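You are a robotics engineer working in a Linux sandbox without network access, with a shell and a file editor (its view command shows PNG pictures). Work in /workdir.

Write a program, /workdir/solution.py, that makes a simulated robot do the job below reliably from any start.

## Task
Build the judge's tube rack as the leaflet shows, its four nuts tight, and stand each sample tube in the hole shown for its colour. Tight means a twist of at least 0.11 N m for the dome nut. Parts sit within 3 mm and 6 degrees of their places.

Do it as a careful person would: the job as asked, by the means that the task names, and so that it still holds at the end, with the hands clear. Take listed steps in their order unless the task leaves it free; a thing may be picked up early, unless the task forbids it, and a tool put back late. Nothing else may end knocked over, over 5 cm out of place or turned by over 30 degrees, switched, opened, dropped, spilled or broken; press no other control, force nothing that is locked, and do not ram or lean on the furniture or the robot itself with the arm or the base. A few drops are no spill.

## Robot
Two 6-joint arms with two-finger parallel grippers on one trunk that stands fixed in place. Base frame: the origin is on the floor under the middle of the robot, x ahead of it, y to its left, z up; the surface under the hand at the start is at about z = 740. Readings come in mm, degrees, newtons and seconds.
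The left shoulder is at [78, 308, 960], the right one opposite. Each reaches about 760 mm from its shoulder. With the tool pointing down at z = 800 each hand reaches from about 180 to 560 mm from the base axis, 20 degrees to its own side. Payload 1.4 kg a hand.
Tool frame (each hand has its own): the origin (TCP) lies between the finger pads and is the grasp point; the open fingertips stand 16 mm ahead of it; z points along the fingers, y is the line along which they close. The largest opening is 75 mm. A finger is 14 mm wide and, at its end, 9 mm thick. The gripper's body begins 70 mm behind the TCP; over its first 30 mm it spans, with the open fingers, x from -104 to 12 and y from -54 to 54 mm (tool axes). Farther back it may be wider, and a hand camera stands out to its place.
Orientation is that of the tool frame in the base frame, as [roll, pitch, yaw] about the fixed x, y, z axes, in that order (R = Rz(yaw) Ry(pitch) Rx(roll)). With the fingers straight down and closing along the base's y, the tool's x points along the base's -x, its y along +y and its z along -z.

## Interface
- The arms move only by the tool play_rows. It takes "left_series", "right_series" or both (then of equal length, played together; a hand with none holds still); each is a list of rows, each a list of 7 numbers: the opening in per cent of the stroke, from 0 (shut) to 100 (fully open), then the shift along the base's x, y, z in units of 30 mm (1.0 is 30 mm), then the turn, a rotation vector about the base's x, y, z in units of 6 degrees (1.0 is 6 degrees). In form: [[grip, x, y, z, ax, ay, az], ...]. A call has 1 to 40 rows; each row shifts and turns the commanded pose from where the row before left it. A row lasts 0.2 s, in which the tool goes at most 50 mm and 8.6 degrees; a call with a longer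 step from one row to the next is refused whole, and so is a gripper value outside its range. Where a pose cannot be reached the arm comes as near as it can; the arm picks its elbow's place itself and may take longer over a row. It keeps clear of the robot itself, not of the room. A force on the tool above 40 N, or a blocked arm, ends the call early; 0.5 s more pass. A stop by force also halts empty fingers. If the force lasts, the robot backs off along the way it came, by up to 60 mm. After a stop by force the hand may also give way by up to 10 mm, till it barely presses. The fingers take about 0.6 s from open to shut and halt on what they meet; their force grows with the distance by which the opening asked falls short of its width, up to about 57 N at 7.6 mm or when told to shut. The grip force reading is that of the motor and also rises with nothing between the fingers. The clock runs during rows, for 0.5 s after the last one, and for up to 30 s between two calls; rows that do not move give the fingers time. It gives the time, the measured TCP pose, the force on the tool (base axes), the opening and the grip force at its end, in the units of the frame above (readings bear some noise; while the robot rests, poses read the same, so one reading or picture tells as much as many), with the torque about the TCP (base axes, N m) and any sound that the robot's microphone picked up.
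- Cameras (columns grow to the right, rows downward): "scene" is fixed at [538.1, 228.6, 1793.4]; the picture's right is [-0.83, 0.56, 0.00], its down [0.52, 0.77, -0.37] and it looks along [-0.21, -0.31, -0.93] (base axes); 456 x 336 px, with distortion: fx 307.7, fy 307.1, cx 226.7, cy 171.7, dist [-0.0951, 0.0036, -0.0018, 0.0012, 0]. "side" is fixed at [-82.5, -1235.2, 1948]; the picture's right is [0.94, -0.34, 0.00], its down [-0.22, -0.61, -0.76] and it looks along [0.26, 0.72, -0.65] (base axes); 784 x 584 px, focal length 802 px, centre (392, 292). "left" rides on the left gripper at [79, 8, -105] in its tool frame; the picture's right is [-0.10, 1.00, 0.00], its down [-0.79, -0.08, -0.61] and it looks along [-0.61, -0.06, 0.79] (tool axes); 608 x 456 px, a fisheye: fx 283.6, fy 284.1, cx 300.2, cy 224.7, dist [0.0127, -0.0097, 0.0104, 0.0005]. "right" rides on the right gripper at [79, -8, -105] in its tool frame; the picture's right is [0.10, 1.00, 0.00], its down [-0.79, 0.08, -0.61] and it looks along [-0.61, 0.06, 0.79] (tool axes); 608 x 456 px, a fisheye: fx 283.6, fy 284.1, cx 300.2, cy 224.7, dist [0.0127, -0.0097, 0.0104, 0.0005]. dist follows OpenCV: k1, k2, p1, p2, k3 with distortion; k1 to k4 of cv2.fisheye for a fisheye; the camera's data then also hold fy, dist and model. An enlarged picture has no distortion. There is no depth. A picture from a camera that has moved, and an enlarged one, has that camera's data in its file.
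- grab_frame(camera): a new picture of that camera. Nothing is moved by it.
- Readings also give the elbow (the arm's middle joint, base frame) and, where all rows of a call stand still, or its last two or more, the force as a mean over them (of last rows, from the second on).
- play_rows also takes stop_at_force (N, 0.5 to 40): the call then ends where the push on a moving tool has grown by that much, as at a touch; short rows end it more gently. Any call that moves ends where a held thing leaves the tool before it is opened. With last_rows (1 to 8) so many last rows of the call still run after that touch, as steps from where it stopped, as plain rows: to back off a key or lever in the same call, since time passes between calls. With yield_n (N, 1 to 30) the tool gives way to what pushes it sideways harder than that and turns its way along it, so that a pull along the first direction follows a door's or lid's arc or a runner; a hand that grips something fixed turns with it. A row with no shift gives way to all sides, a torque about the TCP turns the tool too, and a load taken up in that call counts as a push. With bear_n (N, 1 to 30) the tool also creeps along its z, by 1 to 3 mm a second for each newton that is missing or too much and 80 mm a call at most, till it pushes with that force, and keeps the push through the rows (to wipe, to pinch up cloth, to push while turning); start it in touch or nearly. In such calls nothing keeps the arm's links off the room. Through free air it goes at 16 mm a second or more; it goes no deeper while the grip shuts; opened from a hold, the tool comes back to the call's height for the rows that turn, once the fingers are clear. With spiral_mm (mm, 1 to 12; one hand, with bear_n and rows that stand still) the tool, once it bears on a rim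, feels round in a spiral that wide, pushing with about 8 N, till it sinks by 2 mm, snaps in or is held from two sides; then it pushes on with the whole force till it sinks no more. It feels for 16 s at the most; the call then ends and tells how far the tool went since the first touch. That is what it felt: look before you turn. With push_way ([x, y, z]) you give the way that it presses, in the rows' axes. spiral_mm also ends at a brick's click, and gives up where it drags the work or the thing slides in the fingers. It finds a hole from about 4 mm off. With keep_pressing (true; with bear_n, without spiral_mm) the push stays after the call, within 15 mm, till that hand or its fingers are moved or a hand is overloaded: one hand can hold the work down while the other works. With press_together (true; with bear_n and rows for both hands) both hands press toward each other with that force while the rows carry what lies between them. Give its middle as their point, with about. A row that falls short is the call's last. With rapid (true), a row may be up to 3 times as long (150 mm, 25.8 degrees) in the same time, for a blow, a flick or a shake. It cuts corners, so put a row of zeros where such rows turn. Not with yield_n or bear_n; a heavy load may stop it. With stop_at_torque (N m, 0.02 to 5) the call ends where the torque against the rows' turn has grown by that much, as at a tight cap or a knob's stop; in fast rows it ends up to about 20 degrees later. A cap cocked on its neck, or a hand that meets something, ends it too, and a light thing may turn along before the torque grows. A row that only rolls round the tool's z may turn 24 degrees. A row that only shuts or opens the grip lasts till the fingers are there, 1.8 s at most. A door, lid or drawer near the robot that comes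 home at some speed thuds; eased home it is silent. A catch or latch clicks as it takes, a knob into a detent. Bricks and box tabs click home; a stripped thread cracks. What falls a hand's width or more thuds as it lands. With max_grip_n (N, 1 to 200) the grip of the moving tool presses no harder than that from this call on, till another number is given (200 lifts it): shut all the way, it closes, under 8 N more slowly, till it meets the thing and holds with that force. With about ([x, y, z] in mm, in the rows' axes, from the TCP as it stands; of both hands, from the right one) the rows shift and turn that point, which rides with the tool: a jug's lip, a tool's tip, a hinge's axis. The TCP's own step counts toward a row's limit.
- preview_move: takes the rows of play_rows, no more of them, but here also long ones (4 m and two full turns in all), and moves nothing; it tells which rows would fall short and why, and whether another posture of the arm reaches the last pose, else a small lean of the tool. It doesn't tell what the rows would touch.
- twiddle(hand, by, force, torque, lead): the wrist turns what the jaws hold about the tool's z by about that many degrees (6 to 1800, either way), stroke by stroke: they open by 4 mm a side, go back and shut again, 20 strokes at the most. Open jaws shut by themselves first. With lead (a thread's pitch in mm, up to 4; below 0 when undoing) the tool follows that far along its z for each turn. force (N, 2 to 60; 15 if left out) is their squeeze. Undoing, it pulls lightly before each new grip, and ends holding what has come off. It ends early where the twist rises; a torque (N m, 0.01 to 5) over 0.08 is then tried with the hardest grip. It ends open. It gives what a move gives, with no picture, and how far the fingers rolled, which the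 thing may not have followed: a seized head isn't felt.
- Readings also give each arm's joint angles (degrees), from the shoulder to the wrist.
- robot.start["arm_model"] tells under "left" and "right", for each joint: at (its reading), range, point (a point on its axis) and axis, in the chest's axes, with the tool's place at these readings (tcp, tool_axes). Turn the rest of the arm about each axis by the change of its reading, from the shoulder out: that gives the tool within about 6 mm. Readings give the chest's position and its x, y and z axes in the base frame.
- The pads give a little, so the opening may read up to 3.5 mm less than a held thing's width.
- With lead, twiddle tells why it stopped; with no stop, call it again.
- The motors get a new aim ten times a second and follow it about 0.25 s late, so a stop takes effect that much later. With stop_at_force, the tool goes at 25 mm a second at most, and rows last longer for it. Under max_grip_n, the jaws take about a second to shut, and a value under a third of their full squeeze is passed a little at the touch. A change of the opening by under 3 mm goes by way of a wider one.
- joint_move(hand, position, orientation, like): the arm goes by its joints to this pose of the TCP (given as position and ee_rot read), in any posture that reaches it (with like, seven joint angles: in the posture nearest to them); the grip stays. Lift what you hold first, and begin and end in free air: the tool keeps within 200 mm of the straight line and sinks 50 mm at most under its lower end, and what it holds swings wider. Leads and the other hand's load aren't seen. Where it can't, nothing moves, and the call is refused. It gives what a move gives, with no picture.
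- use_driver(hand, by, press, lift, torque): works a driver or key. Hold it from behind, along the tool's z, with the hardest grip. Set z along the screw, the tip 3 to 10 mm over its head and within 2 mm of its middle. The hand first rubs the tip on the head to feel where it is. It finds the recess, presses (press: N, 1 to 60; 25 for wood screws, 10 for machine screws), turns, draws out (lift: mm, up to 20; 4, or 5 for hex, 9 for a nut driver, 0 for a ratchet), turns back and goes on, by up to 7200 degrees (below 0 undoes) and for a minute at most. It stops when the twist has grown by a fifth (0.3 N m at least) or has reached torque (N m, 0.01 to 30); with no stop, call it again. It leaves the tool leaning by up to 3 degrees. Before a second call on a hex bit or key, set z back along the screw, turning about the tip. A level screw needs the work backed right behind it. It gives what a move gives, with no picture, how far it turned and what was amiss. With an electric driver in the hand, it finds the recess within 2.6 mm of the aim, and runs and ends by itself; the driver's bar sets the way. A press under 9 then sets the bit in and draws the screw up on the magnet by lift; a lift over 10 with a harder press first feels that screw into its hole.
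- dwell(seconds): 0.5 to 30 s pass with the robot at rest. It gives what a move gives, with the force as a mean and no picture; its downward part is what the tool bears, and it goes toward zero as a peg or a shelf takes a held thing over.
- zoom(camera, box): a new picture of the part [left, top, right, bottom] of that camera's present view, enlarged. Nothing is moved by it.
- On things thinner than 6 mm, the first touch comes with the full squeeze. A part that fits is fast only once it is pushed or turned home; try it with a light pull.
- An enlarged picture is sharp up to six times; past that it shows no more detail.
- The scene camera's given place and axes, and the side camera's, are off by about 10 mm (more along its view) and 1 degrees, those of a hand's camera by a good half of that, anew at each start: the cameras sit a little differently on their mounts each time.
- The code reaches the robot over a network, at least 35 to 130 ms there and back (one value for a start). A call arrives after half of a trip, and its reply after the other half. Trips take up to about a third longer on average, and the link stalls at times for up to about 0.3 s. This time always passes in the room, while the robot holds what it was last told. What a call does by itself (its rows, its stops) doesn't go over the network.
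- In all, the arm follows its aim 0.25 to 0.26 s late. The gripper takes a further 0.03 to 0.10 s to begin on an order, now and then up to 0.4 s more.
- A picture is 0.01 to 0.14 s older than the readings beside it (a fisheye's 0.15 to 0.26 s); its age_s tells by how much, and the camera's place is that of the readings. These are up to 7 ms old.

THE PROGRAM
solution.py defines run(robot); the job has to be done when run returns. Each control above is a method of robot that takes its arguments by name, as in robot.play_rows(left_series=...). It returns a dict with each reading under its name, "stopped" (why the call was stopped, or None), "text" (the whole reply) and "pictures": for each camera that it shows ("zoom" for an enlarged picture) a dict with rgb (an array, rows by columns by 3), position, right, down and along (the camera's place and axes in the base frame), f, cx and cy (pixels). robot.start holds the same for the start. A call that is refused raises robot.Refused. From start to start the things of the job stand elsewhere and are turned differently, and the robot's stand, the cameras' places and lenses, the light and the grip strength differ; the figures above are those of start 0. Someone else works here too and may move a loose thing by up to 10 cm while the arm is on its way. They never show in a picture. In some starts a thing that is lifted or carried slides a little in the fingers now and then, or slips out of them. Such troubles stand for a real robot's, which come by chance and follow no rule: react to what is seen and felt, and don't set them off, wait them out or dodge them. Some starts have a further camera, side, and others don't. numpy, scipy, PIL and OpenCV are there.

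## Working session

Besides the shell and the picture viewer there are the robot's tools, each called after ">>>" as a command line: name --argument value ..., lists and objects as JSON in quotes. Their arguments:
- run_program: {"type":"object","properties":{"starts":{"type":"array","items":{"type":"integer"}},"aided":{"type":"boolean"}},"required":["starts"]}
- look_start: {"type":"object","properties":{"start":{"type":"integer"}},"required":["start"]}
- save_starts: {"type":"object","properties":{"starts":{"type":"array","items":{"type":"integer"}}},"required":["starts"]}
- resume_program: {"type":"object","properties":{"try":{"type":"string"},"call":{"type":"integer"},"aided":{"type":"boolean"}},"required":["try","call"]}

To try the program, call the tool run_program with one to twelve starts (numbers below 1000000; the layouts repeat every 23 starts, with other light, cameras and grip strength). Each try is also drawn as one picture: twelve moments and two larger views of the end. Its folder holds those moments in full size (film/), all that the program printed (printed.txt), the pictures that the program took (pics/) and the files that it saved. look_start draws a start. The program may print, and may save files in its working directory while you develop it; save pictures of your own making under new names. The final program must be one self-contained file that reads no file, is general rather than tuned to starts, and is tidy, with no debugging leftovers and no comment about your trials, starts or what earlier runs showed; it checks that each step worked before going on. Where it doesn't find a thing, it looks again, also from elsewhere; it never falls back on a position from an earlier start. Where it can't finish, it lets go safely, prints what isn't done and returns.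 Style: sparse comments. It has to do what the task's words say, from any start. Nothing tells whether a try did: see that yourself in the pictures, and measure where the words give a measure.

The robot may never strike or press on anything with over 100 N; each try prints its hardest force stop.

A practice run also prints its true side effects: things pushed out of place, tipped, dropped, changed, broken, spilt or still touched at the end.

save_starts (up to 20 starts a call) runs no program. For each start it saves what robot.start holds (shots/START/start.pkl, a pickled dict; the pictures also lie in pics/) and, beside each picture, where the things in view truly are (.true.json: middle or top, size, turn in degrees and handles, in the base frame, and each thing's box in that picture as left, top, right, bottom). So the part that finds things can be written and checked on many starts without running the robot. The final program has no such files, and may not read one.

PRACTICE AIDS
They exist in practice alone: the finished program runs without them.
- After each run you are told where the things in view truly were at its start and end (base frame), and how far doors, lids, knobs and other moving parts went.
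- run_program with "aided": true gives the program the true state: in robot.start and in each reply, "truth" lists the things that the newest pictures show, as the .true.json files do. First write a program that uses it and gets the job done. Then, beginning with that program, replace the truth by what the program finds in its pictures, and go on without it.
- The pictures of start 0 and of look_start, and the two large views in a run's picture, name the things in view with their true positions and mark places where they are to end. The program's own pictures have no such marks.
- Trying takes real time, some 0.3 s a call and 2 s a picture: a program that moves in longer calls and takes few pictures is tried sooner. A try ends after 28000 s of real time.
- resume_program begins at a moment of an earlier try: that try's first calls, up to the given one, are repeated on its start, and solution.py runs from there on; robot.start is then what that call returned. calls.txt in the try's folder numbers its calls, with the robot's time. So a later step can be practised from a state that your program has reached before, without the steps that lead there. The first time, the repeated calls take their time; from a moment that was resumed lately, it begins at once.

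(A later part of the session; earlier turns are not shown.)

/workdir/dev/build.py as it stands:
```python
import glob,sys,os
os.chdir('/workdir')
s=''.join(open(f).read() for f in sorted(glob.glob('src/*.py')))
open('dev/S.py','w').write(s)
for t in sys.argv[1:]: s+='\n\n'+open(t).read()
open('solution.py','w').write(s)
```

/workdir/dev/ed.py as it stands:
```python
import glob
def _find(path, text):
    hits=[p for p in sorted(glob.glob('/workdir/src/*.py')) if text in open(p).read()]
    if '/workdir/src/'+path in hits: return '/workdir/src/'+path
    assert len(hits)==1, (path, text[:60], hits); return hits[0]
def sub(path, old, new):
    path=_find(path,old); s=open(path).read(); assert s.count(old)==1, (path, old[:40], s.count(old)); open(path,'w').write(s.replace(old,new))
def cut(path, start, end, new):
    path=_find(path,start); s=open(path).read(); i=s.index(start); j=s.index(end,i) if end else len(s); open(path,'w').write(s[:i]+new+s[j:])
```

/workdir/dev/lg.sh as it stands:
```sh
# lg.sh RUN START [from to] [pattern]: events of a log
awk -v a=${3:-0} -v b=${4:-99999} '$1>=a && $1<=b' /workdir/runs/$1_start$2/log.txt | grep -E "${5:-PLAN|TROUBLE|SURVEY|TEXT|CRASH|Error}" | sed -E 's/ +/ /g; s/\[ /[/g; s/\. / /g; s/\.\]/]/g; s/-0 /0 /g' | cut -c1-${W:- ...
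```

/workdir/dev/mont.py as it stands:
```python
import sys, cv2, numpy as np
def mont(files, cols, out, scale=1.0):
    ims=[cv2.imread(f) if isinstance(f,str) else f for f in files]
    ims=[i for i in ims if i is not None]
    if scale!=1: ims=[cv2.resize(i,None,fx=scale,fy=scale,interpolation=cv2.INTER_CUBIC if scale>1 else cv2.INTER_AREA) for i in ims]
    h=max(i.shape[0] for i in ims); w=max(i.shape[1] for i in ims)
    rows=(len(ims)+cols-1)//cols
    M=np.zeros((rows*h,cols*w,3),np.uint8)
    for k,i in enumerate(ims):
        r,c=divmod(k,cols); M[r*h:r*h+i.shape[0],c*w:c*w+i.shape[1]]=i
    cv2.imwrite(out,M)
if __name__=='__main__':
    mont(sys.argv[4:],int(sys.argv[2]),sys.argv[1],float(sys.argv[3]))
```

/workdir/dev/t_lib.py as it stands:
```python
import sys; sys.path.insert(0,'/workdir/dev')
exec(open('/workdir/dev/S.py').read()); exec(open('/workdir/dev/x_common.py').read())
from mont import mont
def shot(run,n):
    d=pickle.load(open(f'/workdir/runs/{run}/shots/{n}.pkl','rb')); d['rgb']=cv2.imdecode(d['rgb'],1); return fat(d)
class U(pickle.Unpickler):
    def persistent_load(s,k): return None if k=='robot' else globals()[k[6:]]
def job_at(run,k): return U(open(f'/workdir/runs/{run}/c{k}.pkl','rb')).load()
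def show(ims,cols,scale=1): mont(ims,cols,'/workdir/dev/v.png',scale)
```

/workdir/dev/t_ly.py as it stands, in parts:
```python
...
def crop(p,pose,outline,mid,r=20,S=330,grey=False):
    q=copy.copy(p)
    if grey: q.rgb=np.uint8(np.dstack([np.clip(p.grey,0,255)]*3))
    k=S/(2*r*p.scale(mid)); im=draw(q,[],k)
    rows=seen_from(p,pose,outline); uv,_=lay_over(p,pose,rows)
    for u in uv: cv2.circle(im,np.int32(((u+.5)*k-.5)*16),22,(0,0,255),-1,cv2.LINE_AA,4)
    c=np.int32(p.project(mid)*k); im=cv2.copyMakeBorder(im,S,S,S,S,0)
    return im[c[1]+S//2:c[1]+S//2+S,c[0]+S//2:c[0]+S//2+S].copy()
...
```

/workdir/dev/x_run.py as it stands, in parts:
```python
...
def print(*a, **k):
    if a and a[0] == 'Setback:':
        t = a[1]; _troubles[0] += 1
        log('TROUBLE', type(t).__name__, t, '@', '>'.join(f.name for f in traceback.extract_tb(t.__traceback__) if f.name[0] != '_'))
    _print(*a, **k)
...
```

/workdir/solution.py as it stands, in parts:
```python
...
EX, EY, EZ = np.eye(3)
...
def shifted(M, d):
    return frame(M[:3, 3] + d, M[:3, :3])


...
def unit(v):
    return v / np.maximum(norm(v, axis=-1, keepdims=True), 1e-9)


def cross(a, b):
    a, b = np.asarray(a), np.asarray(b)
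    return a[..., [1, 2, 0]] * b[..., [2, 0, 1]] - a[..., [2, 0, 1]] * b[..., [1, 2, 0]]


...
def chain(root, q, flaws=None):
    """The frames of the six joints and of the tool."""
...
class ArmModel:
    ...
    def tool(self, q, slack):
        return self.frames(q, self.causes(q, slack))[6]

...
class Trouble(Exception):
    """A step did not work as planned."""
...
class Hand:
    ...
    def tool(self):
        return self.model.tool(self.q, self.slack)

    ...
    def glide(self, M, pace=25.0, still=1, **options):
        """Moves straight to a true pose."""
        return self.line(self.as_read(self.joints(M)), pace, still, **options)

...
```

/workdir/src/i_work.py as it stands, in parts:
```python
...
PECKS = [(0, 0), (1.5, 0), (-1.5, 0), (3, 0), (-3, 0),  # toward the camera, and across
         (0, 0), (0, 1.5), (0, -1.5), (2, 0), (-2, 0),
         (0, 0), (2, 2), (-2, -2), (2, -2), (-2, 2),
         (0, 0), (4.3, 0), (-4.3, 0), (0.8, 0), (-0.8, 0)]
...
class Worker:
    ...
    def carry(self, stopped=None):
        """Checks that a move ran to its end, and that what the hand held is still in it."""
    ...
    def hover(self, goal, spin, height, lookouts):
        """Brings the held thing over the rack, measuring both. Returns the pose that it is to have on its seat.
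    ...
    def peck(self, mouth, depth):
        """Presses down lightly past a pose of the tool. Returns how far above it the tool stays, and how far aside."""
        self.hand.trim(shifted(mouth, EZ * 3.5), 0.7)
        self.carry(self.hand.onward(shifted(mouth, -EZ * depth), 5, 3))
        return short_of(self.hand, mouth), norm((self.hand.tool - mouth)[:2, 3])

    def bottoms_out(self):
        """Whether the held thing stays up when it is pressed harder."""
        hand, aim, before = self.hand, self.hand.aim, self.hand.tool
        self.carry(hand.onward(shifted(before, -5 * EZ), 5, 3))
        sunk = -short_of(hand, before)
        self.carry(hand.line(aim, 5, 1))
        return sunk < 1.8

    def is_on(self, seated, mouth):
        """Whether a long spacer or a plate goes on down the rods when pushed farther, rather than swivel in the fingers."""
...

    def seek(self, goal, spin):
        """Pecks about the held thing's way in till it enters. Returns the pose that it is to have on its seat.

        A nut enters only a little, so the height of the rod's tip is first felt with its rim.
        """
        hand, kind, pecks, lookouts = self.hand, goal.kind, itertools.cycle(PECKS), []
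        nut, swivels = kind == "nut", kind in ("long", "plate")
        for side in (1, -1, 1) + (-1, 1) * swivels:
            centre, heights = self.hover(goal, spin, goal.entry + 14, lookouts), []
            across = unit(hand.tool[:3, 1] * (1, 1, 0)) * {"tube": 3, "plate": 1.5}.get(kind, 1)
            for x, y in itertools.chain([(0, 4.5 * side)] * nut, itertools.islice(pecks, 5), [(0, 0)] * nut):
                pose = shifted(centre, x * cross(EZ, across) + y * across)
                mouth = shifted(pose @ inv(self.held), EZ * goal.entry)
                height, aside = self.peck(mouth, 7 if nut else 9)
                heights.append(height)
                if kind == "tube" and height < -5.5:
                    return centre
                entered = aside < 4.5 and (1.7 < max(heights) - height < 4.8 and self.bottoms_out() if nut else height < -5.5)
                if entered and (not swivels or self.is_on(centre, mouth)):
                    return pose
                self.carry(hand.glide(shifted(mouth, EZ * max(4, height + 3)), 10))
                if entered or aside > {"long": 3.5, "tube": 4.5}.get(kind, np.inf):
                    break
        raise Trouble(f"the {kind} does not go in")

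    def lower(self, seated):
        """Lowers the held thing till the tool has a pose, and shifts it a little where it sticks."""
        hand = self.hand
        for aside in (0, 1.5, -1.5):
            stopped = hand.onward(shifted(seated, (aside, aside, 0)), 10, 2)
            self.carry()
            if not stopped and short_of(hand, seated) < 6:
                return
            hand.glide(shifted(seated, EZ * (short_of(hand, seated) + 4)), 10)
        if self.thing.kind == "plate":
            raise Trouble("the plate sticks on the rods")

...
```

View /workdir/runs/045_start168/film.png

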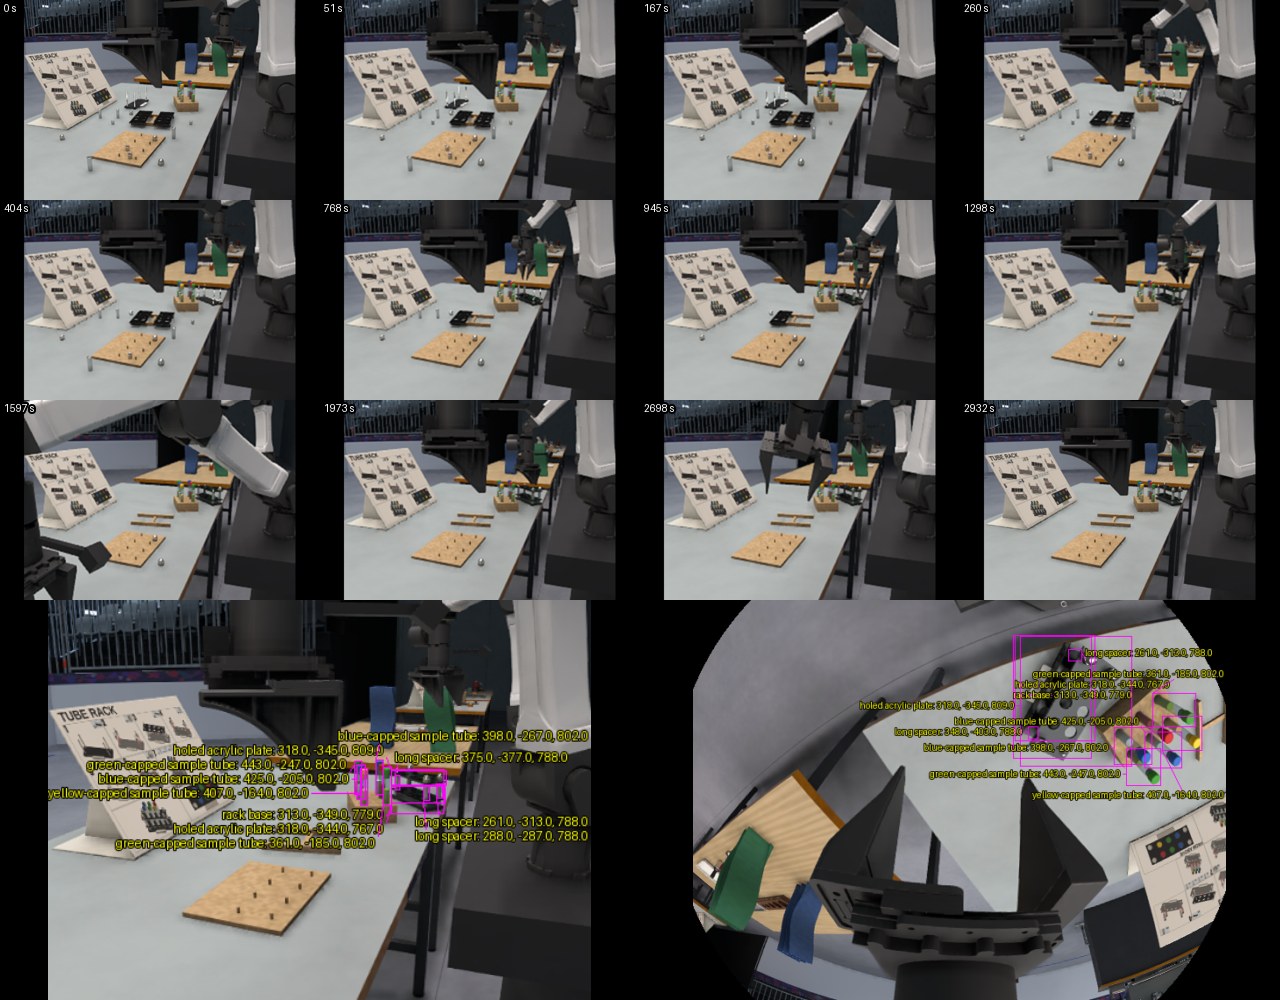

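```bash
cd /workdir/dev; cat > t_c.py <<'E'
from t_lib import *
r='045_start168'
ims=[cv2.resize(shot(r,n).rgb,(400,400) if shot(r,n).rgb.shape[0]==shot(r,n).rgb.shape[1] else (533,400))[:,:533] for n in (128,129,130,131,132,133,134)]
ims=[np.pad(i,((0,0),(0,533-i.shape[1]),(0,0))) for i in ims]+[np.zeros((400,533,3),np.uint8)]*2
cv2.imwrite('v.png',np.vstack([np.hstack(ims[k:k+3]) for k in (0,3,6)])[...,::-1])
E
python3 t_c.py; cd ..; for s in 161 164 170 175 177 179; do echo $s; grep "PECK nut" runs/045_start$s/log.txt | awk '{printf "%s:%s/%s ", $1,$4,$6} END{print ""}'; done
```

```text
161
706:-1.6/0.7 713:-4.4/0.4 964:-1.5/1.1 971:-4.2/0.8 1248:0.1/1.0 1254:-3.0/0.9 1519:-1.6/1.7 1526:-3.8/0.6 
164
840:-0.8/0.9 845:-3.3/1.7 1121:-0.9/1.8 1127:-1.0/2.2 1134:-0.5/1.1 1141:-3.6/1.0 1431:-0.2/1.2 1436:-0.5/0.4 1443:-2.7/0.7 1734:0.4/1.0 1741:-0.2/0.4 1748:0.1/0.4 1754:-2.9/1.1 
170
880:-1.0/0.8 887:-0.6/1.2 893:-3.3/0.8 1130:0.6/0.3 1136:0.1/0.7 1142:-2.2/0.9 1407:-1.2/0.6 1414:-3.8/1.0 1701:0.3/0.8 1708:0.5/1.0 1714:0.4/0.9 1720:0.9/0.6 1727:-1.2/1.1 
175
747:-0.9/0.4 754:-3.6/0.6 986:0.6/0.4 993:-1.9/0.7 1242:-0.1/0.9 1249:-2.4/1.3 1566:-0.7/0.6 1570:-3.0/0.8 
177
1293:1.5/1.0 1299:-0.8/0.7 1621:1.4/0.3 1628:-1.3/0.6 1928:0.6/0.1 1934:-1.8/2.0 2231:1.1/0.5 2236:1.1/0.7 2241:-1.2/0.7 
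179
688:-1.5/0.5 695:-1.5/1.3 702:-1.9/2.4 709:-1.2/0.7 714:-1.8/0.3 719:-1.3/0.7 726:-4.5/0.4 1116:-2.6/1.1 1124:-2.6/0.5 1129:-2.2/0.0 1135:-2.8/1.3 1142:-2.5/0.4 1149:-5.1/1.0 1403:-1.0/0.1 1410:-3.7/0.9 1677:-2.2/0.7 1684:-4.4/0.3 
```

View /workdir/dev/v.png

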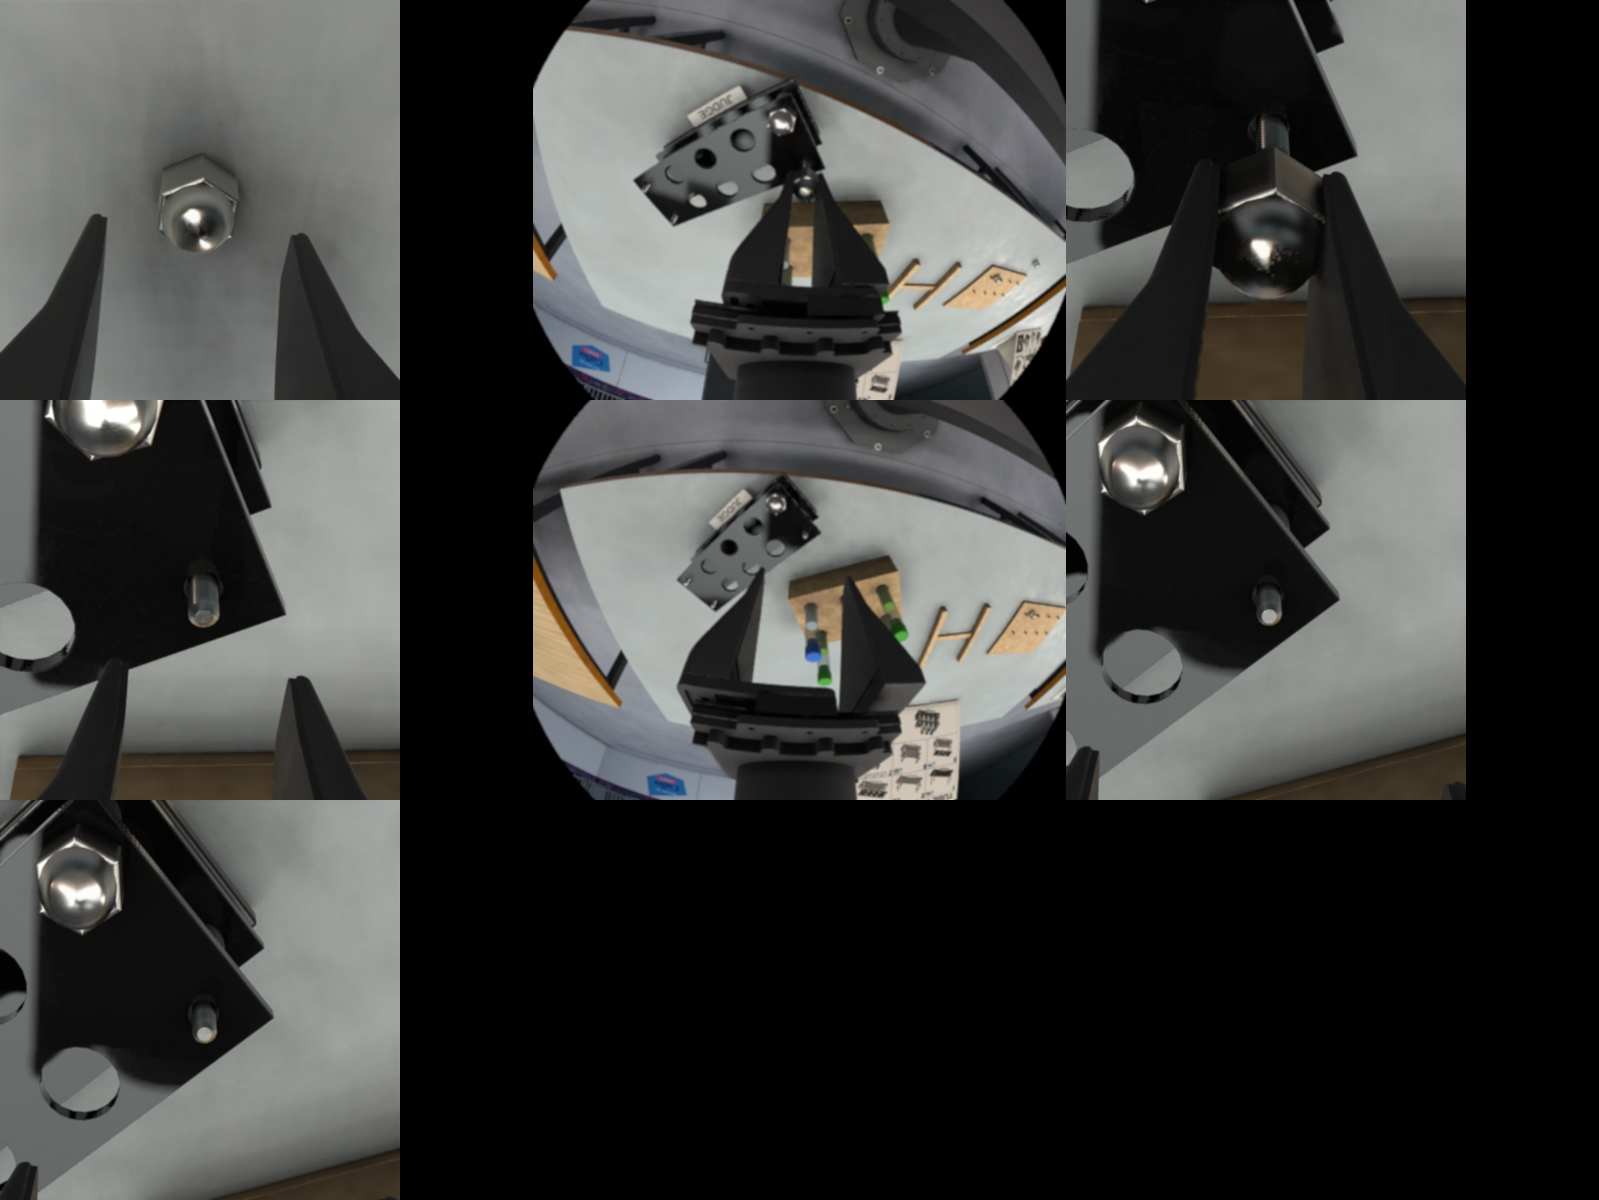

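```bash
cd /workdir; for r in $(ls runs | cut -c1-3 | sort -u | tail -16); do n=$(ls -d runs/${r}_* | wc -l); echo -n "$r n=$n: "; for d in runs/${r}_*; do grep END $d/log.txt 2>/dev/null | awk '{printf "%d/%d/%d ", $1,$4,$8}'; done; echo; done; grep -n "STEP" runs/045_start177/log.txt | tail -12; W=400 bash dev/lg.sh 045 174 1600 9999 SURVEY; nproc; uptime
```

```text
030 n=1: 2073/895/0 
031 n=1: 
032 n=12: 1170/718/2530 1343/774/3393 834/469/1655 1765/901/4431 1464/827/3554 1176/715/2279 839/482/1730 1258/790/2543 1192/749/2320 865/472/1779 1122/691/2341 951/592/2007 
033 n=4: 
034 n=12: 132/65/291 134/66/245 138/65/268 132/65/265 134/66/290 140/67/274 131/65/275 139/66/266 131/66/264 131/66/285 135/66/266 130/65/238 
035 n=12: 795/499/1469 1111/600/1905 2907/1376/5315 1322/758/2832 1426/682/5534 1050/601/1827 1924/894/5403 1193/647/1999 927/603/1826 1358/771/2713 1832/1026/3632 2635/1350/5341 
036 n=9: 415/241/695 305/170/568 221/100/427 460/247/740 323/172/583 319/168/536 635/353/1034 350/194/616 457/254/757 
037 n=12: 1891/942/4560 1999/1005/4570 1538/818/2834 1960/934/4553 1908/952/4552 1911/960/4504 2023/1018/4548 1914/967/4515 1984/1009/4627 1277/669/2497 2088/1038/4528 2188/1169/5145 
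038 n=7: 787/414/1334 748/382/1254 712/335/1212 696/351/1167 759/391/1219 495/253/848 242/128/418 
039 n=1: 203/14/175 
040 n=1: 207/14/33 
041 n=12: 2264/1501/3915 3110/1567/6040 2508/1352/4913 1708/774/3085 1995/1045/4443 2998/1584/5670 1925/977/3257 2009/1189/3383 2161/1136/4615 1794/929/3091 2014/1075/4488 2168/1145/4714 
042 n=1: 383/0/334 
043 n=1: 491/69/155 
044 n=11: 2063/1039/4383 2573/1334/5377 1474/690/2691 2141/1062/4657 2242/1156/4926 2634/1399/5476 2625/1199/4194 2255/1031/4366 1612/876/2745 2622/1355/5622 2167/1078/4688 
045 n=8: 1970/970/3834 2218/1134/4261 2932/1492/5400 2191/1109/4349 1657/882/2495 2022/1022/3927 2670/1412/5221 2221/1103/4500 
1047: 1877 STEP 30 calls 1023 parts 12 wall 3454
1098: 1940 STEP 31 calls 1068 parts 13 wall 3596
1156: 2140 STEP 32 calls 1125 parts 13 wall 4176
1178: 2176 STEP 33 calls 1147 parts 13 wall 4234
1232: 2247 STEP 34 calls 1194 parts 14 wall 4383
1287: 2440 STEP 35 calls 1248 parts 14 wall 4858
1317: 2479 STEP 36 calls 1275 parts 15 wall 4913
1348: 2520 STEP 37 calls 1303 parts 16 wall 4970
1375: 2554 STEP 38 calls 1327 parts 17 wall 5031
1405: 2592 STEP 39 calls 1354 parts 18 wall 5089
1438: 2632 STEP 40 calls 1384 parts 19 wall 5162
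1466: 2665 STEP 41 calls 1409 parts 20 wall 5217
 1657 SURVEY [217] (np.True_, array([381., -108., 751]), 98) ['blue', 'blue', 'green', 'green', 'yellow', 'red'] p100(660,-26) t87(465,-339) t85(442,-276) t84(421,-316) t84(486,-300) t82(401,-357) t81(444,-380) n84(624,134) n83(392,349) n83(610,-205) n81(388,261) | n68(710,46) n57(728,30) n52(666,-106) n34(386,606) s32(499,-334) s30(353,607) s30(476,646)
2
 07:50:36 up 15:18,  0 users,  load average: 0.02, 0.16, 0.26
```

```bash
cd /workdir; PYTHONPATH=dev python3 - <<'E'
from ed import *
cut('i_work.py','    def seek(self','    def lower(self','''    def seek(self, goal, spin):
        """Pecks about the held thing's way in till it enters. Returns the pose that it is to have on its seat.

        A nut enters only a little, so the height of the rod's tip is first felt with its rim.
        Where a peck may have shifted the thing in the fingers, all is measured anew.
        """
        hand, kind, pecks, lookouts = self.hand, goal.kind, itertools.cycle(PECKS), []
        nut, swivels = kind == "nut", kind in ("long", "plate")
        for side in (1, -1, 1) + (-1, 1) * (nut or swivels):
            centre, heights = self.hover(goal, spin, goal.entry + 14, lookouts), []
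            across = unit(hand.tool[:3, 1] * (1, 1, 0)) * {"tube": 3, "plate": 1.5}.get(kind, 1)
            for x, y in itertools.chain([(0, 4.5 * side)] * nut, itertools.islice(pecks, 5), [(0, 0)] * nut):
                pose = shifted(centre, x * cross(EZ, across) + y * across)
                mouth = shifted(pose @ inv(self.held), EZ * goal.entry)
                height, aside = self.peck(mouth, 7 if nut else 9)
                heights.append(height)
                if kind == "tube" and height < -5.5:
                    return centre
                entered = aside < 4.5 and (1.7 < max(heights) - height < 4.8 if nut else height < -5.5)
                if entered and (self.bottoms_out() if nut else not swivels or self.is_on(centre, mouth)):
                    return pose
                self.carry(hand.glide(shifted(mouth, EZ * max(4, height + 3)), 10))
                if entered and nut:
                    pecks = itertools.cycle(PECKS)
                if entered or aside > {"long": 3.5, "tube": 4.5}.get(kind, np.inf):
                    break
        raise Trouble(f"the {kind} does not go in")

''')
E
python3 dev/build.py; cp solution.py dev/final.py; python3 dev/lint.py | grep -v "unused local"; grep -n "^import\|^from" solution.py; grep -c "pickle\|open(" solution.py; for s in 161 164 168 177; do stat -c '%y %n' runs/045_start$s/c1.pkl runs/045_start$s/log.txt runs/045_start$s/film.png | cut -c12-19,36-; done; grep "PECK nut" runs/045_start168/log.txt | head -8
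```

```text
undefined []
unused []
unused methods []
stored only []
lines 2817 long []
5:import contextlib
6:import copy
7:import itertools
9:import cv2
10:import numpy as np
11:from numpy.linalg import inv, norm
12:from scipy.spatial.transform import Rotation
0
06:13:22 runs/045_start161/c1.pkl
07:17:16 runs/045_start161/log.txt
00:00:00 runs/045_start161/film.png
06:13:19 runs/045_start164/c1.pkl
07:24:20 runs/045_start164/log.txt
00:00:00 runs/045_start164/film.png
06:13:30 runs/045_start168/c1.pkl
07:43:30 runs/045_start168/log.txt
00:00:00 runs/045_start168/film.png
06:11:42 runs/045_start177/c1.pkl
07:38:42 runs/045_start177/log.txt
00:00:00 runs/045_start177/film.png
 1093 PECK nut -2.8 aside 1.3
 1100 PECK nut -4.7 aside 1.4
 1110 PECK nut -6.0 aside 0.1
 1371 PECK nut 0.2 aside 1.3
 1378 PECK nut -2.9 aside 0.4
 1387 PECK nut -1.9 aside 0.5
 1395 PECK nut -3.5 aside 1.7
 1404 PECK nut -4.6 aside 0.4
```

```bash
cd /workdir; T=$(date -u -d '09:06:00' +%s); cat dev/final.py > solution.py; cat >> solution.py <<E


# Practice run only: ends the try before the session's deadline.
import time
_BEGAN, _CUT, _run, _play = time.time(), $T, run, Hand.play


class _OutOfTime(BaseException):
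    pass


def _limited(self, *args, **options):
    if _BEGAN < _CUT < time.time():
        raise _OutOfTime
    return _play(self, *args, **options)


def run(robot):
    Hand.play = _limited
    try:
        _run(robot)
    except _OutOfTime:
        print("Not done: cut off at the session's deadline")
E
python3 -c "import solution, time; print(solution._CUT - time.time())"; rm -rf __pycache__; grep -n "time.time" dev/x_run.py | head -3
```

```text
4460.89409160614
24:_t0 = time.time(); _troubles = [0]
27:    if time.time() - _t0 > LIMIT * 60 or _troubles[0] > TROUBLES or self.surveys > SURVEYS: raise _Quit()
29:    _k[0] += 1; checkpoint(self, 'c%d' % _k[0]); log('STEP', _k[0], 'calls', _robot[0].n, 'parts', len(self.scene.rack.parts) if self.scene.rack else None, 'wall %.0f' % (time.time() - _t0))
```

>>> run_program --starts '[171,172,176,181,182]'

```text
start 171: the program ran to its end; ended at 2321 s after 1326 calls; force stops 0; side effects: none; picture: runs/046_start171/film.png
truly, at the start (base frame, mm): rack base middle [415.0, 47.0, 779.0], turned -94.0 degrees; short spacer middle [606.0, 254.0, 747.0], turned -2.0 degrees; long spacer middle [459.0, 438.0, 759.0], turned -141.0 degrees; short spacer middle [344.0, -12.0, 747.0], turned -15.0 degrees; long spacer middle [505.0, 366.0, 767.0], turned -158.0 degrees; short spacer middle [535.0, 65.0, 747.0], turned -77.0 degrees; long spacer middle [599.0, 213.0, 759.0], turned -116.0 degrees; short spacer middle [349.0, 131.0, 747.0], turned 146.0 degrees; long spacer middle [295.0, -38.0, 759.0], turned 80.0 degrees; holed acrylic plate middle [505.0, -57.0, 756.0], turned -88.0 degrees; holed acrylic plate middle [595.0, -53.0, 756.0], turned -88.0 degrees; blue-capped sample tube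 middle [399.0, -224.0, 802.0], turned -74.0 degrees; blue-capped sample tube middle [364.0, -281.0, 802.0], turned -74.0 degrees; green-capped sample tube middle [339.0, -195.0, 802.0], turned -74.0 degrees; green-capped sample tube middle [412.0, -267.0, 802.0], turned -74.0 degrees; yellow-capped sample tube middle [387.0, -181.0, 802.0], turned -74.0 degrees
truly, at the end (base frame, mm): rack base middle [409.0, -7.0, 779.0], turned -85.0 degrees; short spacer middle [392.0, 54.0, 758.0], turned 113.0 degrees; long spacer middle [402.0, -71.0, 788.0], turned 145.0 degrees; short spacer middle [430.0, 57.0, 758.0], turned 10.0 degrees; long spacer middle [430.0, 57.0, 788.0], turned 162.0 degrees; short spacer middle [402.0, -71.0, 758.0], turned -59.0 degrees; long spacer middle [392.0, 54.0, 788.0], turned -175.0 degrees; short spacer middle [440.0, -68.0, 758.0], turned 92.0 degrees; long spacer middle [440.0, -69.0, 788.0], turned 51.0 degrees; holed acrylic plate middle [416.0, -6.0, 767.0], turned -85.0 degrees; holed acrylic plate middle [416.0, -8.0, 809.0], turned -85.0 degrees; blue-capped sample tube middle [398.0, 22.0, 807.0], turned -39.0 degrees; blue-capped sample tube middle [428.0, 26.0, 807.0], turned 20.0 degrees; green-capped sample tube middle [401.0, -10.0, 807.0], turned -157.0 degrees; green-capped sample tube middle [431.0, -6.0, 807.0], turned -8.0 degrees; yellow-capped sample tube middle [403.0, -42.0, 807.0], turned -90.0 degrees
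Setback: the plate does not go in
Setback: no plate is to be had

start 172: the program ran to its end; ended at 1929 s after 1065 calls; force stops 0; side effects: none; picture: runs/046_start172/film.png
truly, at the start (base frame, mm): rack base middle [361.0, -54.0, 779.0], turned -179.0 degrees; short spacer middle [335.0, 17.0, 747.0], turned -68.0 degrees; long spacer middle [394.0, 18.0, 759.0], turned 38.0 degrees; short spacer middle [439.0, 369.0, 747.0], turned 137.0 degrees; long spacer middle [657.0, 78.0, 759.0], turned 160.0 degrees; short spacer middle [606.0, 111.0, 747.0], turned -93.0 degrees; long spacer middle [343.0, 90.0, 759.0], turned 143.0 degrees; short spacer middle [333.0, -167.0, 747.0], turned 67.0 degrees; long spacer middle [350.0, 302.0, 759.0], turned -139.0 degrees; holed acrylic plate middle [512.0, -19.0, 756.0], turned -100.0 degrees; holed acrylic plate middle [600.0, -35.0, 756.0], turned -100.0 degrees; blue-capped sample tube middle [523.0, -296.0, 802.0], turned -114.0 degrees; blue-capped sample tube middle [459.0, -317.0, 802.0], turned -114.0 degrees; green-capped sample tube middle [495.0, -235.0, 802.0], turned -114.0 degrees; green-capped sample tube middle [505.0, -337.0, 802.0], turned -114.0 degrees; yellow-capped sample tube middle [541.0, -255.0, 802.0], turned -114.0 degrees
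truly, at the end (base frame, mm): rack base middle [342.0, -75.0, 779.0], turned 154.0 degrees; short spacer middle [388.0, -125.0, 758.0], turned 64.0 degrees; long spacer middle [405.0, -91.0, 788.0], turned 22.0 degrees; short spacer middle [290.0, -37.0, 758.0], turned 151.0 degrees; long spacer middle [274.0, -71.0, 788.0], turned 105.0 degrees; short spacer middle [274.0, -71.0, 758.0], turned -167.0 degrees; long spacer middle [388.0, -125.0, 788.0], turned 87.0 degrees; short spacer middle [405.0, -91.0, 758.0], turned 122.0 degrees; long spacer middle [290.0, -37.0, 788.0], turned -117.0 degrees; holed acrylic plate middle [340.0, -82.0, 767.0], turned -26.0 degrees; holed acrylic plate middle [340.0, -82.0, 809.0], turned 154.0 degrees; blue-capped sample tube middle [362.0, -109.0, 807.0], turned -46.0 degrees; blue-capped sample tube middle [375.0, -82.0, 807.0], turned -49.0 degrees; green-capped sample tube middle [334.0, -96.0, 807.0], turned -70.0 degrees; green-capped sample tube middle [347.0, -69.0, 807.0], turned -100.0 degrees; yellow-capped sample tube middle [318.0, -54.0, 807.0], turned 19.0 degrees

start 176: the program ran to its end; ended at 2280 s after 1278 calls; force stops 0; side effects: none; picture: runs/046_start176/film.png
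truly, at the start (base frame, mm): rack base middle [466.0, -448.0, 779.0], turned 28.0 degrees; short spacer middle [355.0, 187.0, 747.0], turned 37.0 degrees; long spacer middle [499.0, 31.0, 759.0], turned -128.0 degrees; short spacer middle [658.0, -75.0, 747.0], turned -96.0 degrees; long spacer middle [481.0, 356.0, 759.0], turned 13.0 degrees; short spacer middle [655.0, 99.0, 747.0], turned 56.0 degrees; long spacer middle [496.0, 243.0, 767.0], turned 104.0 degrees; short spacer middle [355.0, 124.0, 747.0], turned -106.0 degrees; long spacer middle [505.0, 201.0, 767.0], turned -127.0 degrees; holed acrylic plate middle [512.0, -70.0, 756.0], turned -94.0 degrees; holed acrylic plate middle [601.0, -77.0, 756.0], turned -94.0 degrees; blue-capped sample tube middle [541.0, -254.0, 802.0], turned -53.0 degrees; blue-capped sample tube middle [528.0, -320.0, 802.0], turned -53.0 degrees; green-capped sample tube middle [474.0, -248.0, 802.0], turned -53.0 degrees; green-capped sample tube middle [568.0, -290.0, 802.0], turned -53.0 degrees; yellow-capped sample tube middle [514.0, -218.0, 802.0], turned -53.0 degrees
truly, at the end (base frame, mm): rack base middle [394.0, -27.0, 779.0], turned 102.0 degrees; long spacer middle [418.0, -87.0, 788.0], turned -105.0 degrees; short spacer middle [381.0, -94.0, 758.0], turned 165.0 degrees; long spacer middle [392.0, 37.0, 788.0], turned -25.0 degrees; short spacer middle [356.0, 29.0, 758.0], turned -61.0 degrees; long spacer middle [355.0, 29.0, 788.0], turned -15.0 degrees; short spacer middle [418.0, -86.0, 758.0], turned -134.0 degrees; long spacer middle [381.0, -95.0, 788.0], turned 119.0 degrees; holed acrylic plate middle [386.0, -29.0, 767.0], turned -78.0 degrees; holed acrylic plate middle [386.0,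 -30.0, 809.0], turned -78.0 degrees; blue-capped sample tube middle [407.0, -58.0, 807.0], turned 0.0 degrees; blue-capped sample tube middle [379.0, -64.0, 807.0], turned 21.0 degrees; green-capped sample tube middle [400.0, -27.0, 807.0], turned 29.0 degrees; green-capped sample tube middle [373.0, -33.0, 807.0], turned -10.0 degrees; yellow-capped sample tube middle [394.0, 4.0, 807.0], turned 29.0 degrees; red-capped sample tube middle [365.0, -1.0, 807.0], turned -80.0 degrees
Setback: the plate does not go in

start 181: the program ran to its end; ended at 2046 s after 1075 calls; force stops 0; side effects: none; picture: runs/046_start181/film.png
truly, at the start (base frame, mm): rack base middle [386.0, 123.0, 779.0], turned -86.0 degrees; short spacer middle [693.0, 215.0, 747.0], turned 157.0 degrees; long spacer middle [462.0, 122.0, 759.0], turned -116.0 degrees; short spacer middle [572.0, 374.0, 747.0], turned -62.0 degrees; long spacer middle [603.0, 364.0, 759.0], turned -173.0 degrees; short spacer middle [319.0, 348.0, 747.0], turned 60.0 degrees; long spacer middle [521.0, 185.0, 759.0], turned -164.0 degrees; short spacer middle [345.0, 290.0, 747.0], turned -156.0 degrees; long spacer middle [360.0, 451.0, 759.0], turned -132.0 degrees; holed acrylic plate middle [531.0, 68.0, 756.0], turned -95.0 degrees; holed acrylic plate middle [621.0, 59.0, 756.0], turned -95.0 degrees; blue-capped sample tube middle [358.0, -135.0, 802.0], turned -84.0 degrees; blue-capped sample tube middle [313.0, -185.0, 802.0], turned -84.0 degrees; green-capped sample tube middle [304.0, -96.0, 802.0], turned -84.0 degrees; green-capped sample tube middle [363.0, -180.0, 802.0], turned -84.0 degrees; yellow-capped sample tube middle [353.0, -90.0, 802.0], turned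 -84.0 degrees
truly, at the end (base frame, mm): rack base middle [387.0, 123.0, 779.0], turned -87.0 degrees; short spacer middle [372.0, 185.0, 758.0], turned 3.0 degrees; long spacer middle [410.0, 187.0, 788.0], turned -114.0 degrees; short spacer middle [377.0, 59.0, 758.0], turned 41.0 degrees; long spacer middle [371.0, 185.0, 788.0], turned 160.0 degrees; short spacer middle [416.0, 62.0, 758.0], turned 13.0 degrees; long spacer middle [378.0, 59.0, 788.0], turned 110.0 degrees; short spacer middle [409.0, 187.0, 758.0], turned -155.0 degrees; long spacer middle [416.0, 61.0, 788.0], turned 164.0 degrees; holed acrylic plate middle [393.0, 123.0, 767.0], turned -87.0 degrees; holed acrylic plate middle [394.0, 122.0, 809.0], turned -87.0 degrees; blue-capped sample tube middle [377.0, 154.0, 807.0], turned -61.0 degrees; blue-capped sample tube middle [408.0, 154.0, 807.0], turned -100.0 degrees; green-capped sample tube middle [408.0, 124.0, 807.0], turned -51.0 degrees; green-capped sample tube middle [379.0, 122.0, 807.0], turned 0.0 degrees; yellow-capped sample tube middle [381.0, 90.0, 807.0], turned 42.0 degrees
Setback: a nut is no longer where it was

start 182: the program ran to its end; ended at 2259 s after 1226 calls; force stops 0; side effects: none; picture: runs/046_start182/film.png
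truly, at the start (base frame, mm): rack base middle [326.0, -66.0, 779.0], turned 56.0 degrees; short spacer middle [653.0, 257.0, 747.0], turned -110.0 degrees; long spacer middle [417.0, 290.0, 767.0], turned -90.0 degrees; short spacer middle [336.0, 200.0, 747.0], turned -1.0 degrees; long spacer middle [277.0, 317.0, 759.0], turned -122.0 degrees; short spacer middle [577.0, 220.0, 747.0], turned 121.0 degrees; long spacer middle [425.0, 75.0, 759.0], turned 170.0 degrees; short spacer middle [652.0, 128.0, 747.0], turned -86.0 degrees; long spacer middle [515.0, -93.0, 759.0], turned -66.0 degrees; holed acrylic plate middle [510.0, 28.0, 756.0], turned -102.0 degrees; holed acrylic plate middle [598.0, 9.0, 756.0], turned -102.0 degrees; blue-capped sample tube middle [499.0, -204.0, 802.0], turned -99.0 degrees; blue-capped sample tube middle [443.0, -241.0, 802.0], turned -99.0 degrees; green-capped sample tube middle [456.0, -152.0, 802.0], turned -99.0 degrees; green-capped sample tube middle [492.0, -248.0, 802.0], turned -99.0 degrees; yellow-capped sample tube middle [506.0, -159.0, 802.0], turned -99.0 degrees
truly, at the end (base frame, mm): rack base middle [323.0, -71.0, 779.0], turned 54.0 degrees; short spacer middle [297.0, -129.0, 758.0], turned -144.0 degrees; long spacer middle [297.0, -129.0, 788.0], turned -149.0 degrees; short spacer middle [370.0, -27.0, 758.0], turned -68.0 degrees; long spacer middle [266.0, -107.0, 788.0], turned 125.0 degrees; short spacer middle [340.0, -5.0, 758.0], turned 104.0 degrees; long spacer middle [339.0, -5.0, 788.0], turned -134.0 degrees; short spacer middle [266.0, -106.0, 758.0], turned -38.0 degrees; long spacer middle [371.0, -27.0, 788.0], turned -111.0 degrees; holed acrylic plate middle [319.0, -67.0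, 767.0], turned -126.0 degrees; holed acrylic plate middle [317.0, -67.0, 809.0], turned -126.0 degrees; blue-capped sample tube middle [286.0, -85.0, 807.0], turned -106.0 degrees; blue-capped sample tube middle [311.0, -101.0, 807.0], turned -65.0 degrees; green-capped sample tube middle [330.0, -75.0, 807.0], turned -135.0 degrees; green-capped sample tube middle [306.0, -58.0, 807.0], turned 99.0 degrees; yellow-capped sample tube middle [349.0, -50.0, 807.0], turned -155.0 degrees
Setback: something is in the hand's way
```

```bash
cd /workdir; cp dev/final.py solution.py; python3 -B -c "import solution; print(solution.run)"; grep -c "_CUT\|_OutOfTime\|pickle\|open(" solution.py; tail -5 solution.py; grep -c "Not done" runs/046_*/printed.txt; python3 -c "
from PIL import Image
import glob
fs=sorted(glob.glob('runs/046_*/film.png'))
o=Image.new('RGB',(1280,2000))
for k,f in enumerate(fs): o.paste(Image.open(f).convert('RGB').crop((0,600,1280,1000)),(0,400*k))
o.save('dev/ends.png')"
```

```text
<function run at 0x7f5c2bb71d00>
0

def run(robot):
    job = Job(robot)
    job.work()
    job.finish()
runs/046_start171/printed.txt:0
runs/046_start172/printed.txt:0
runs/046_start176/printed.txt:0
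runs/046_start181/printed.txt:0
runs/046_start182/printed.txt:0
```

View /workdir/dev/ends.png

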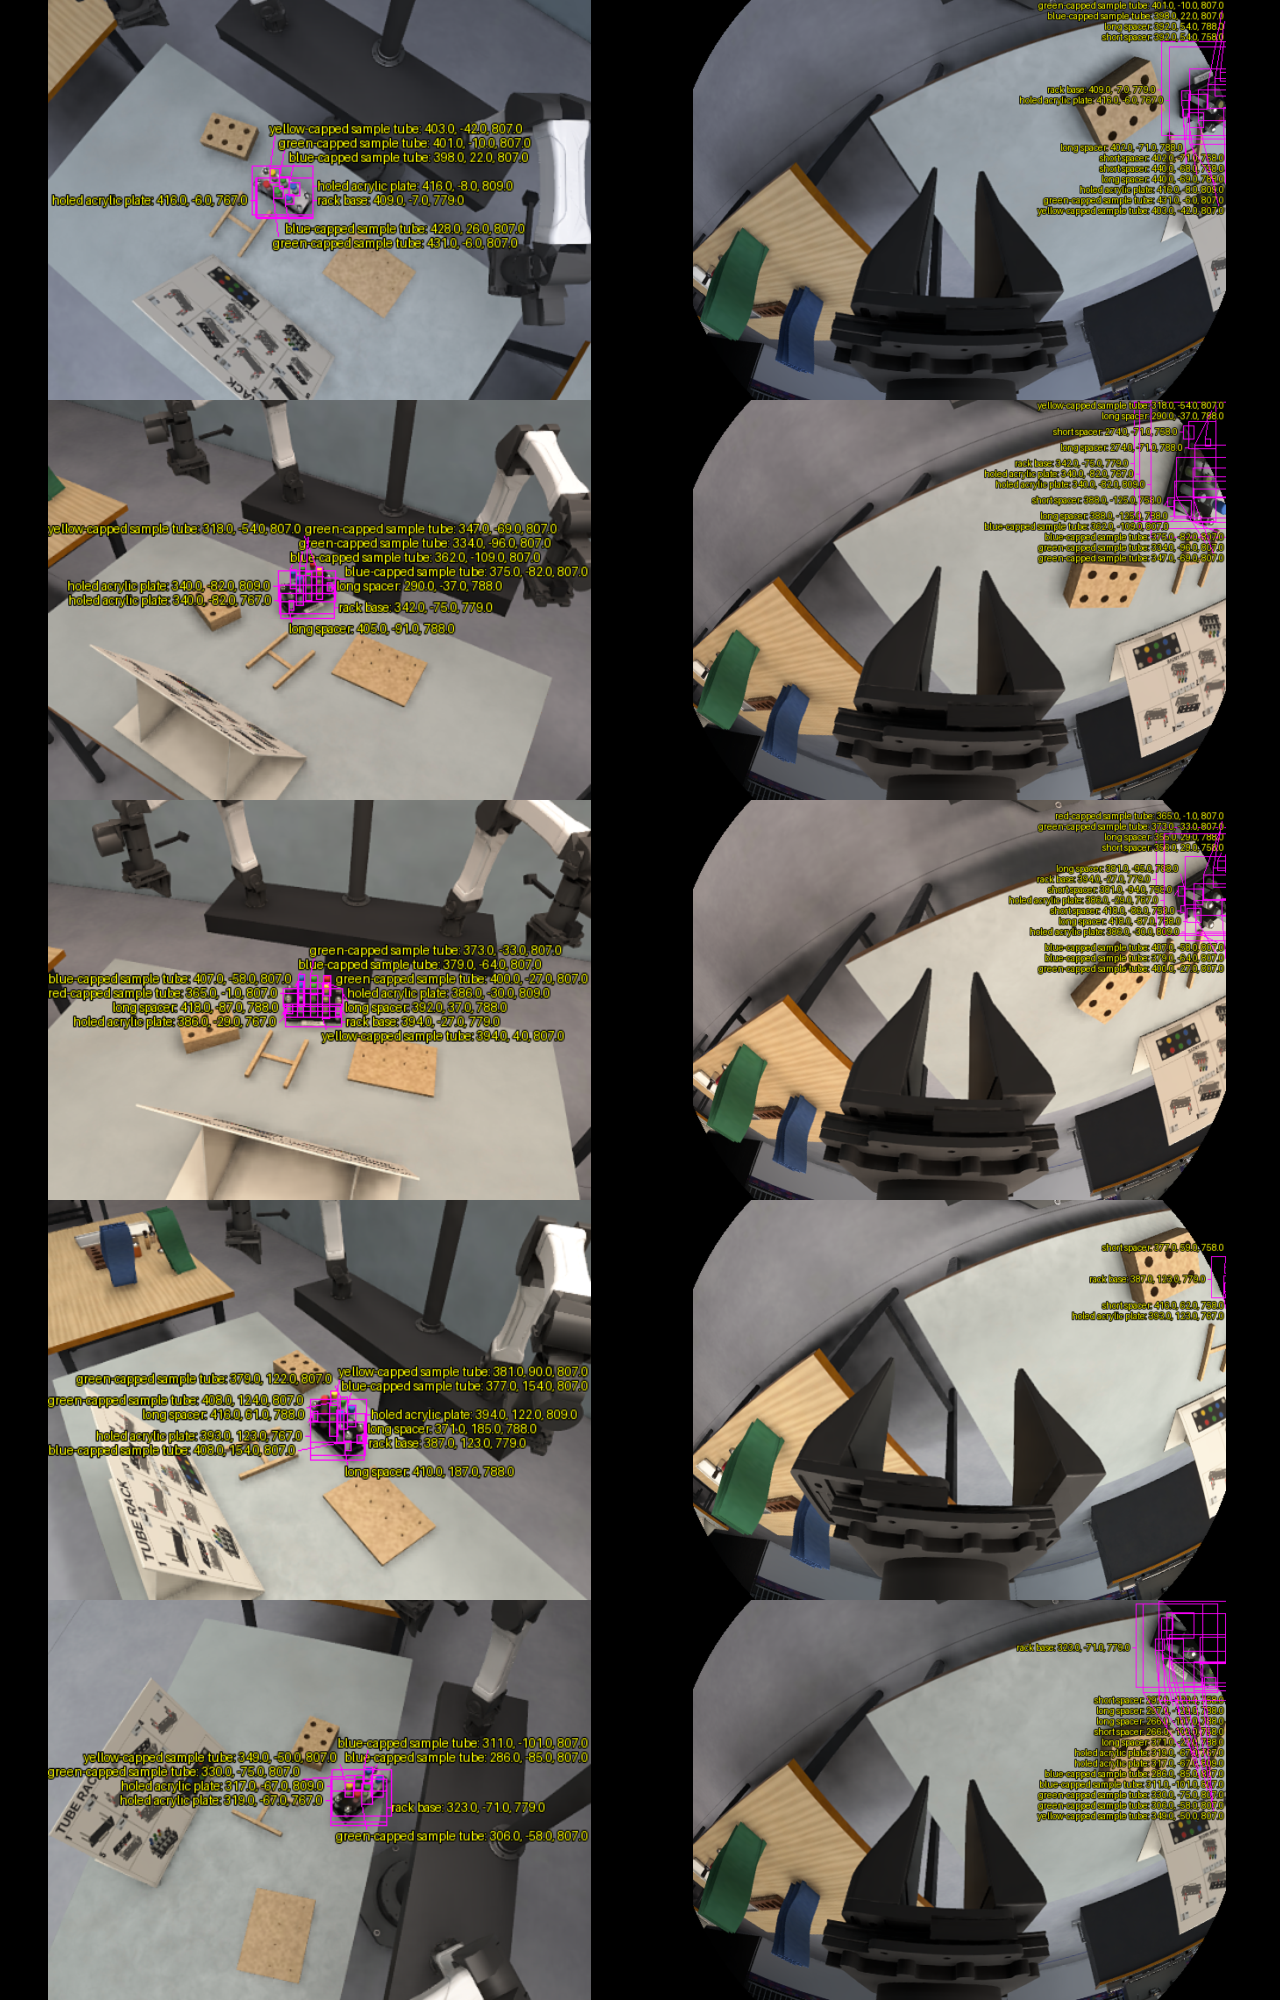

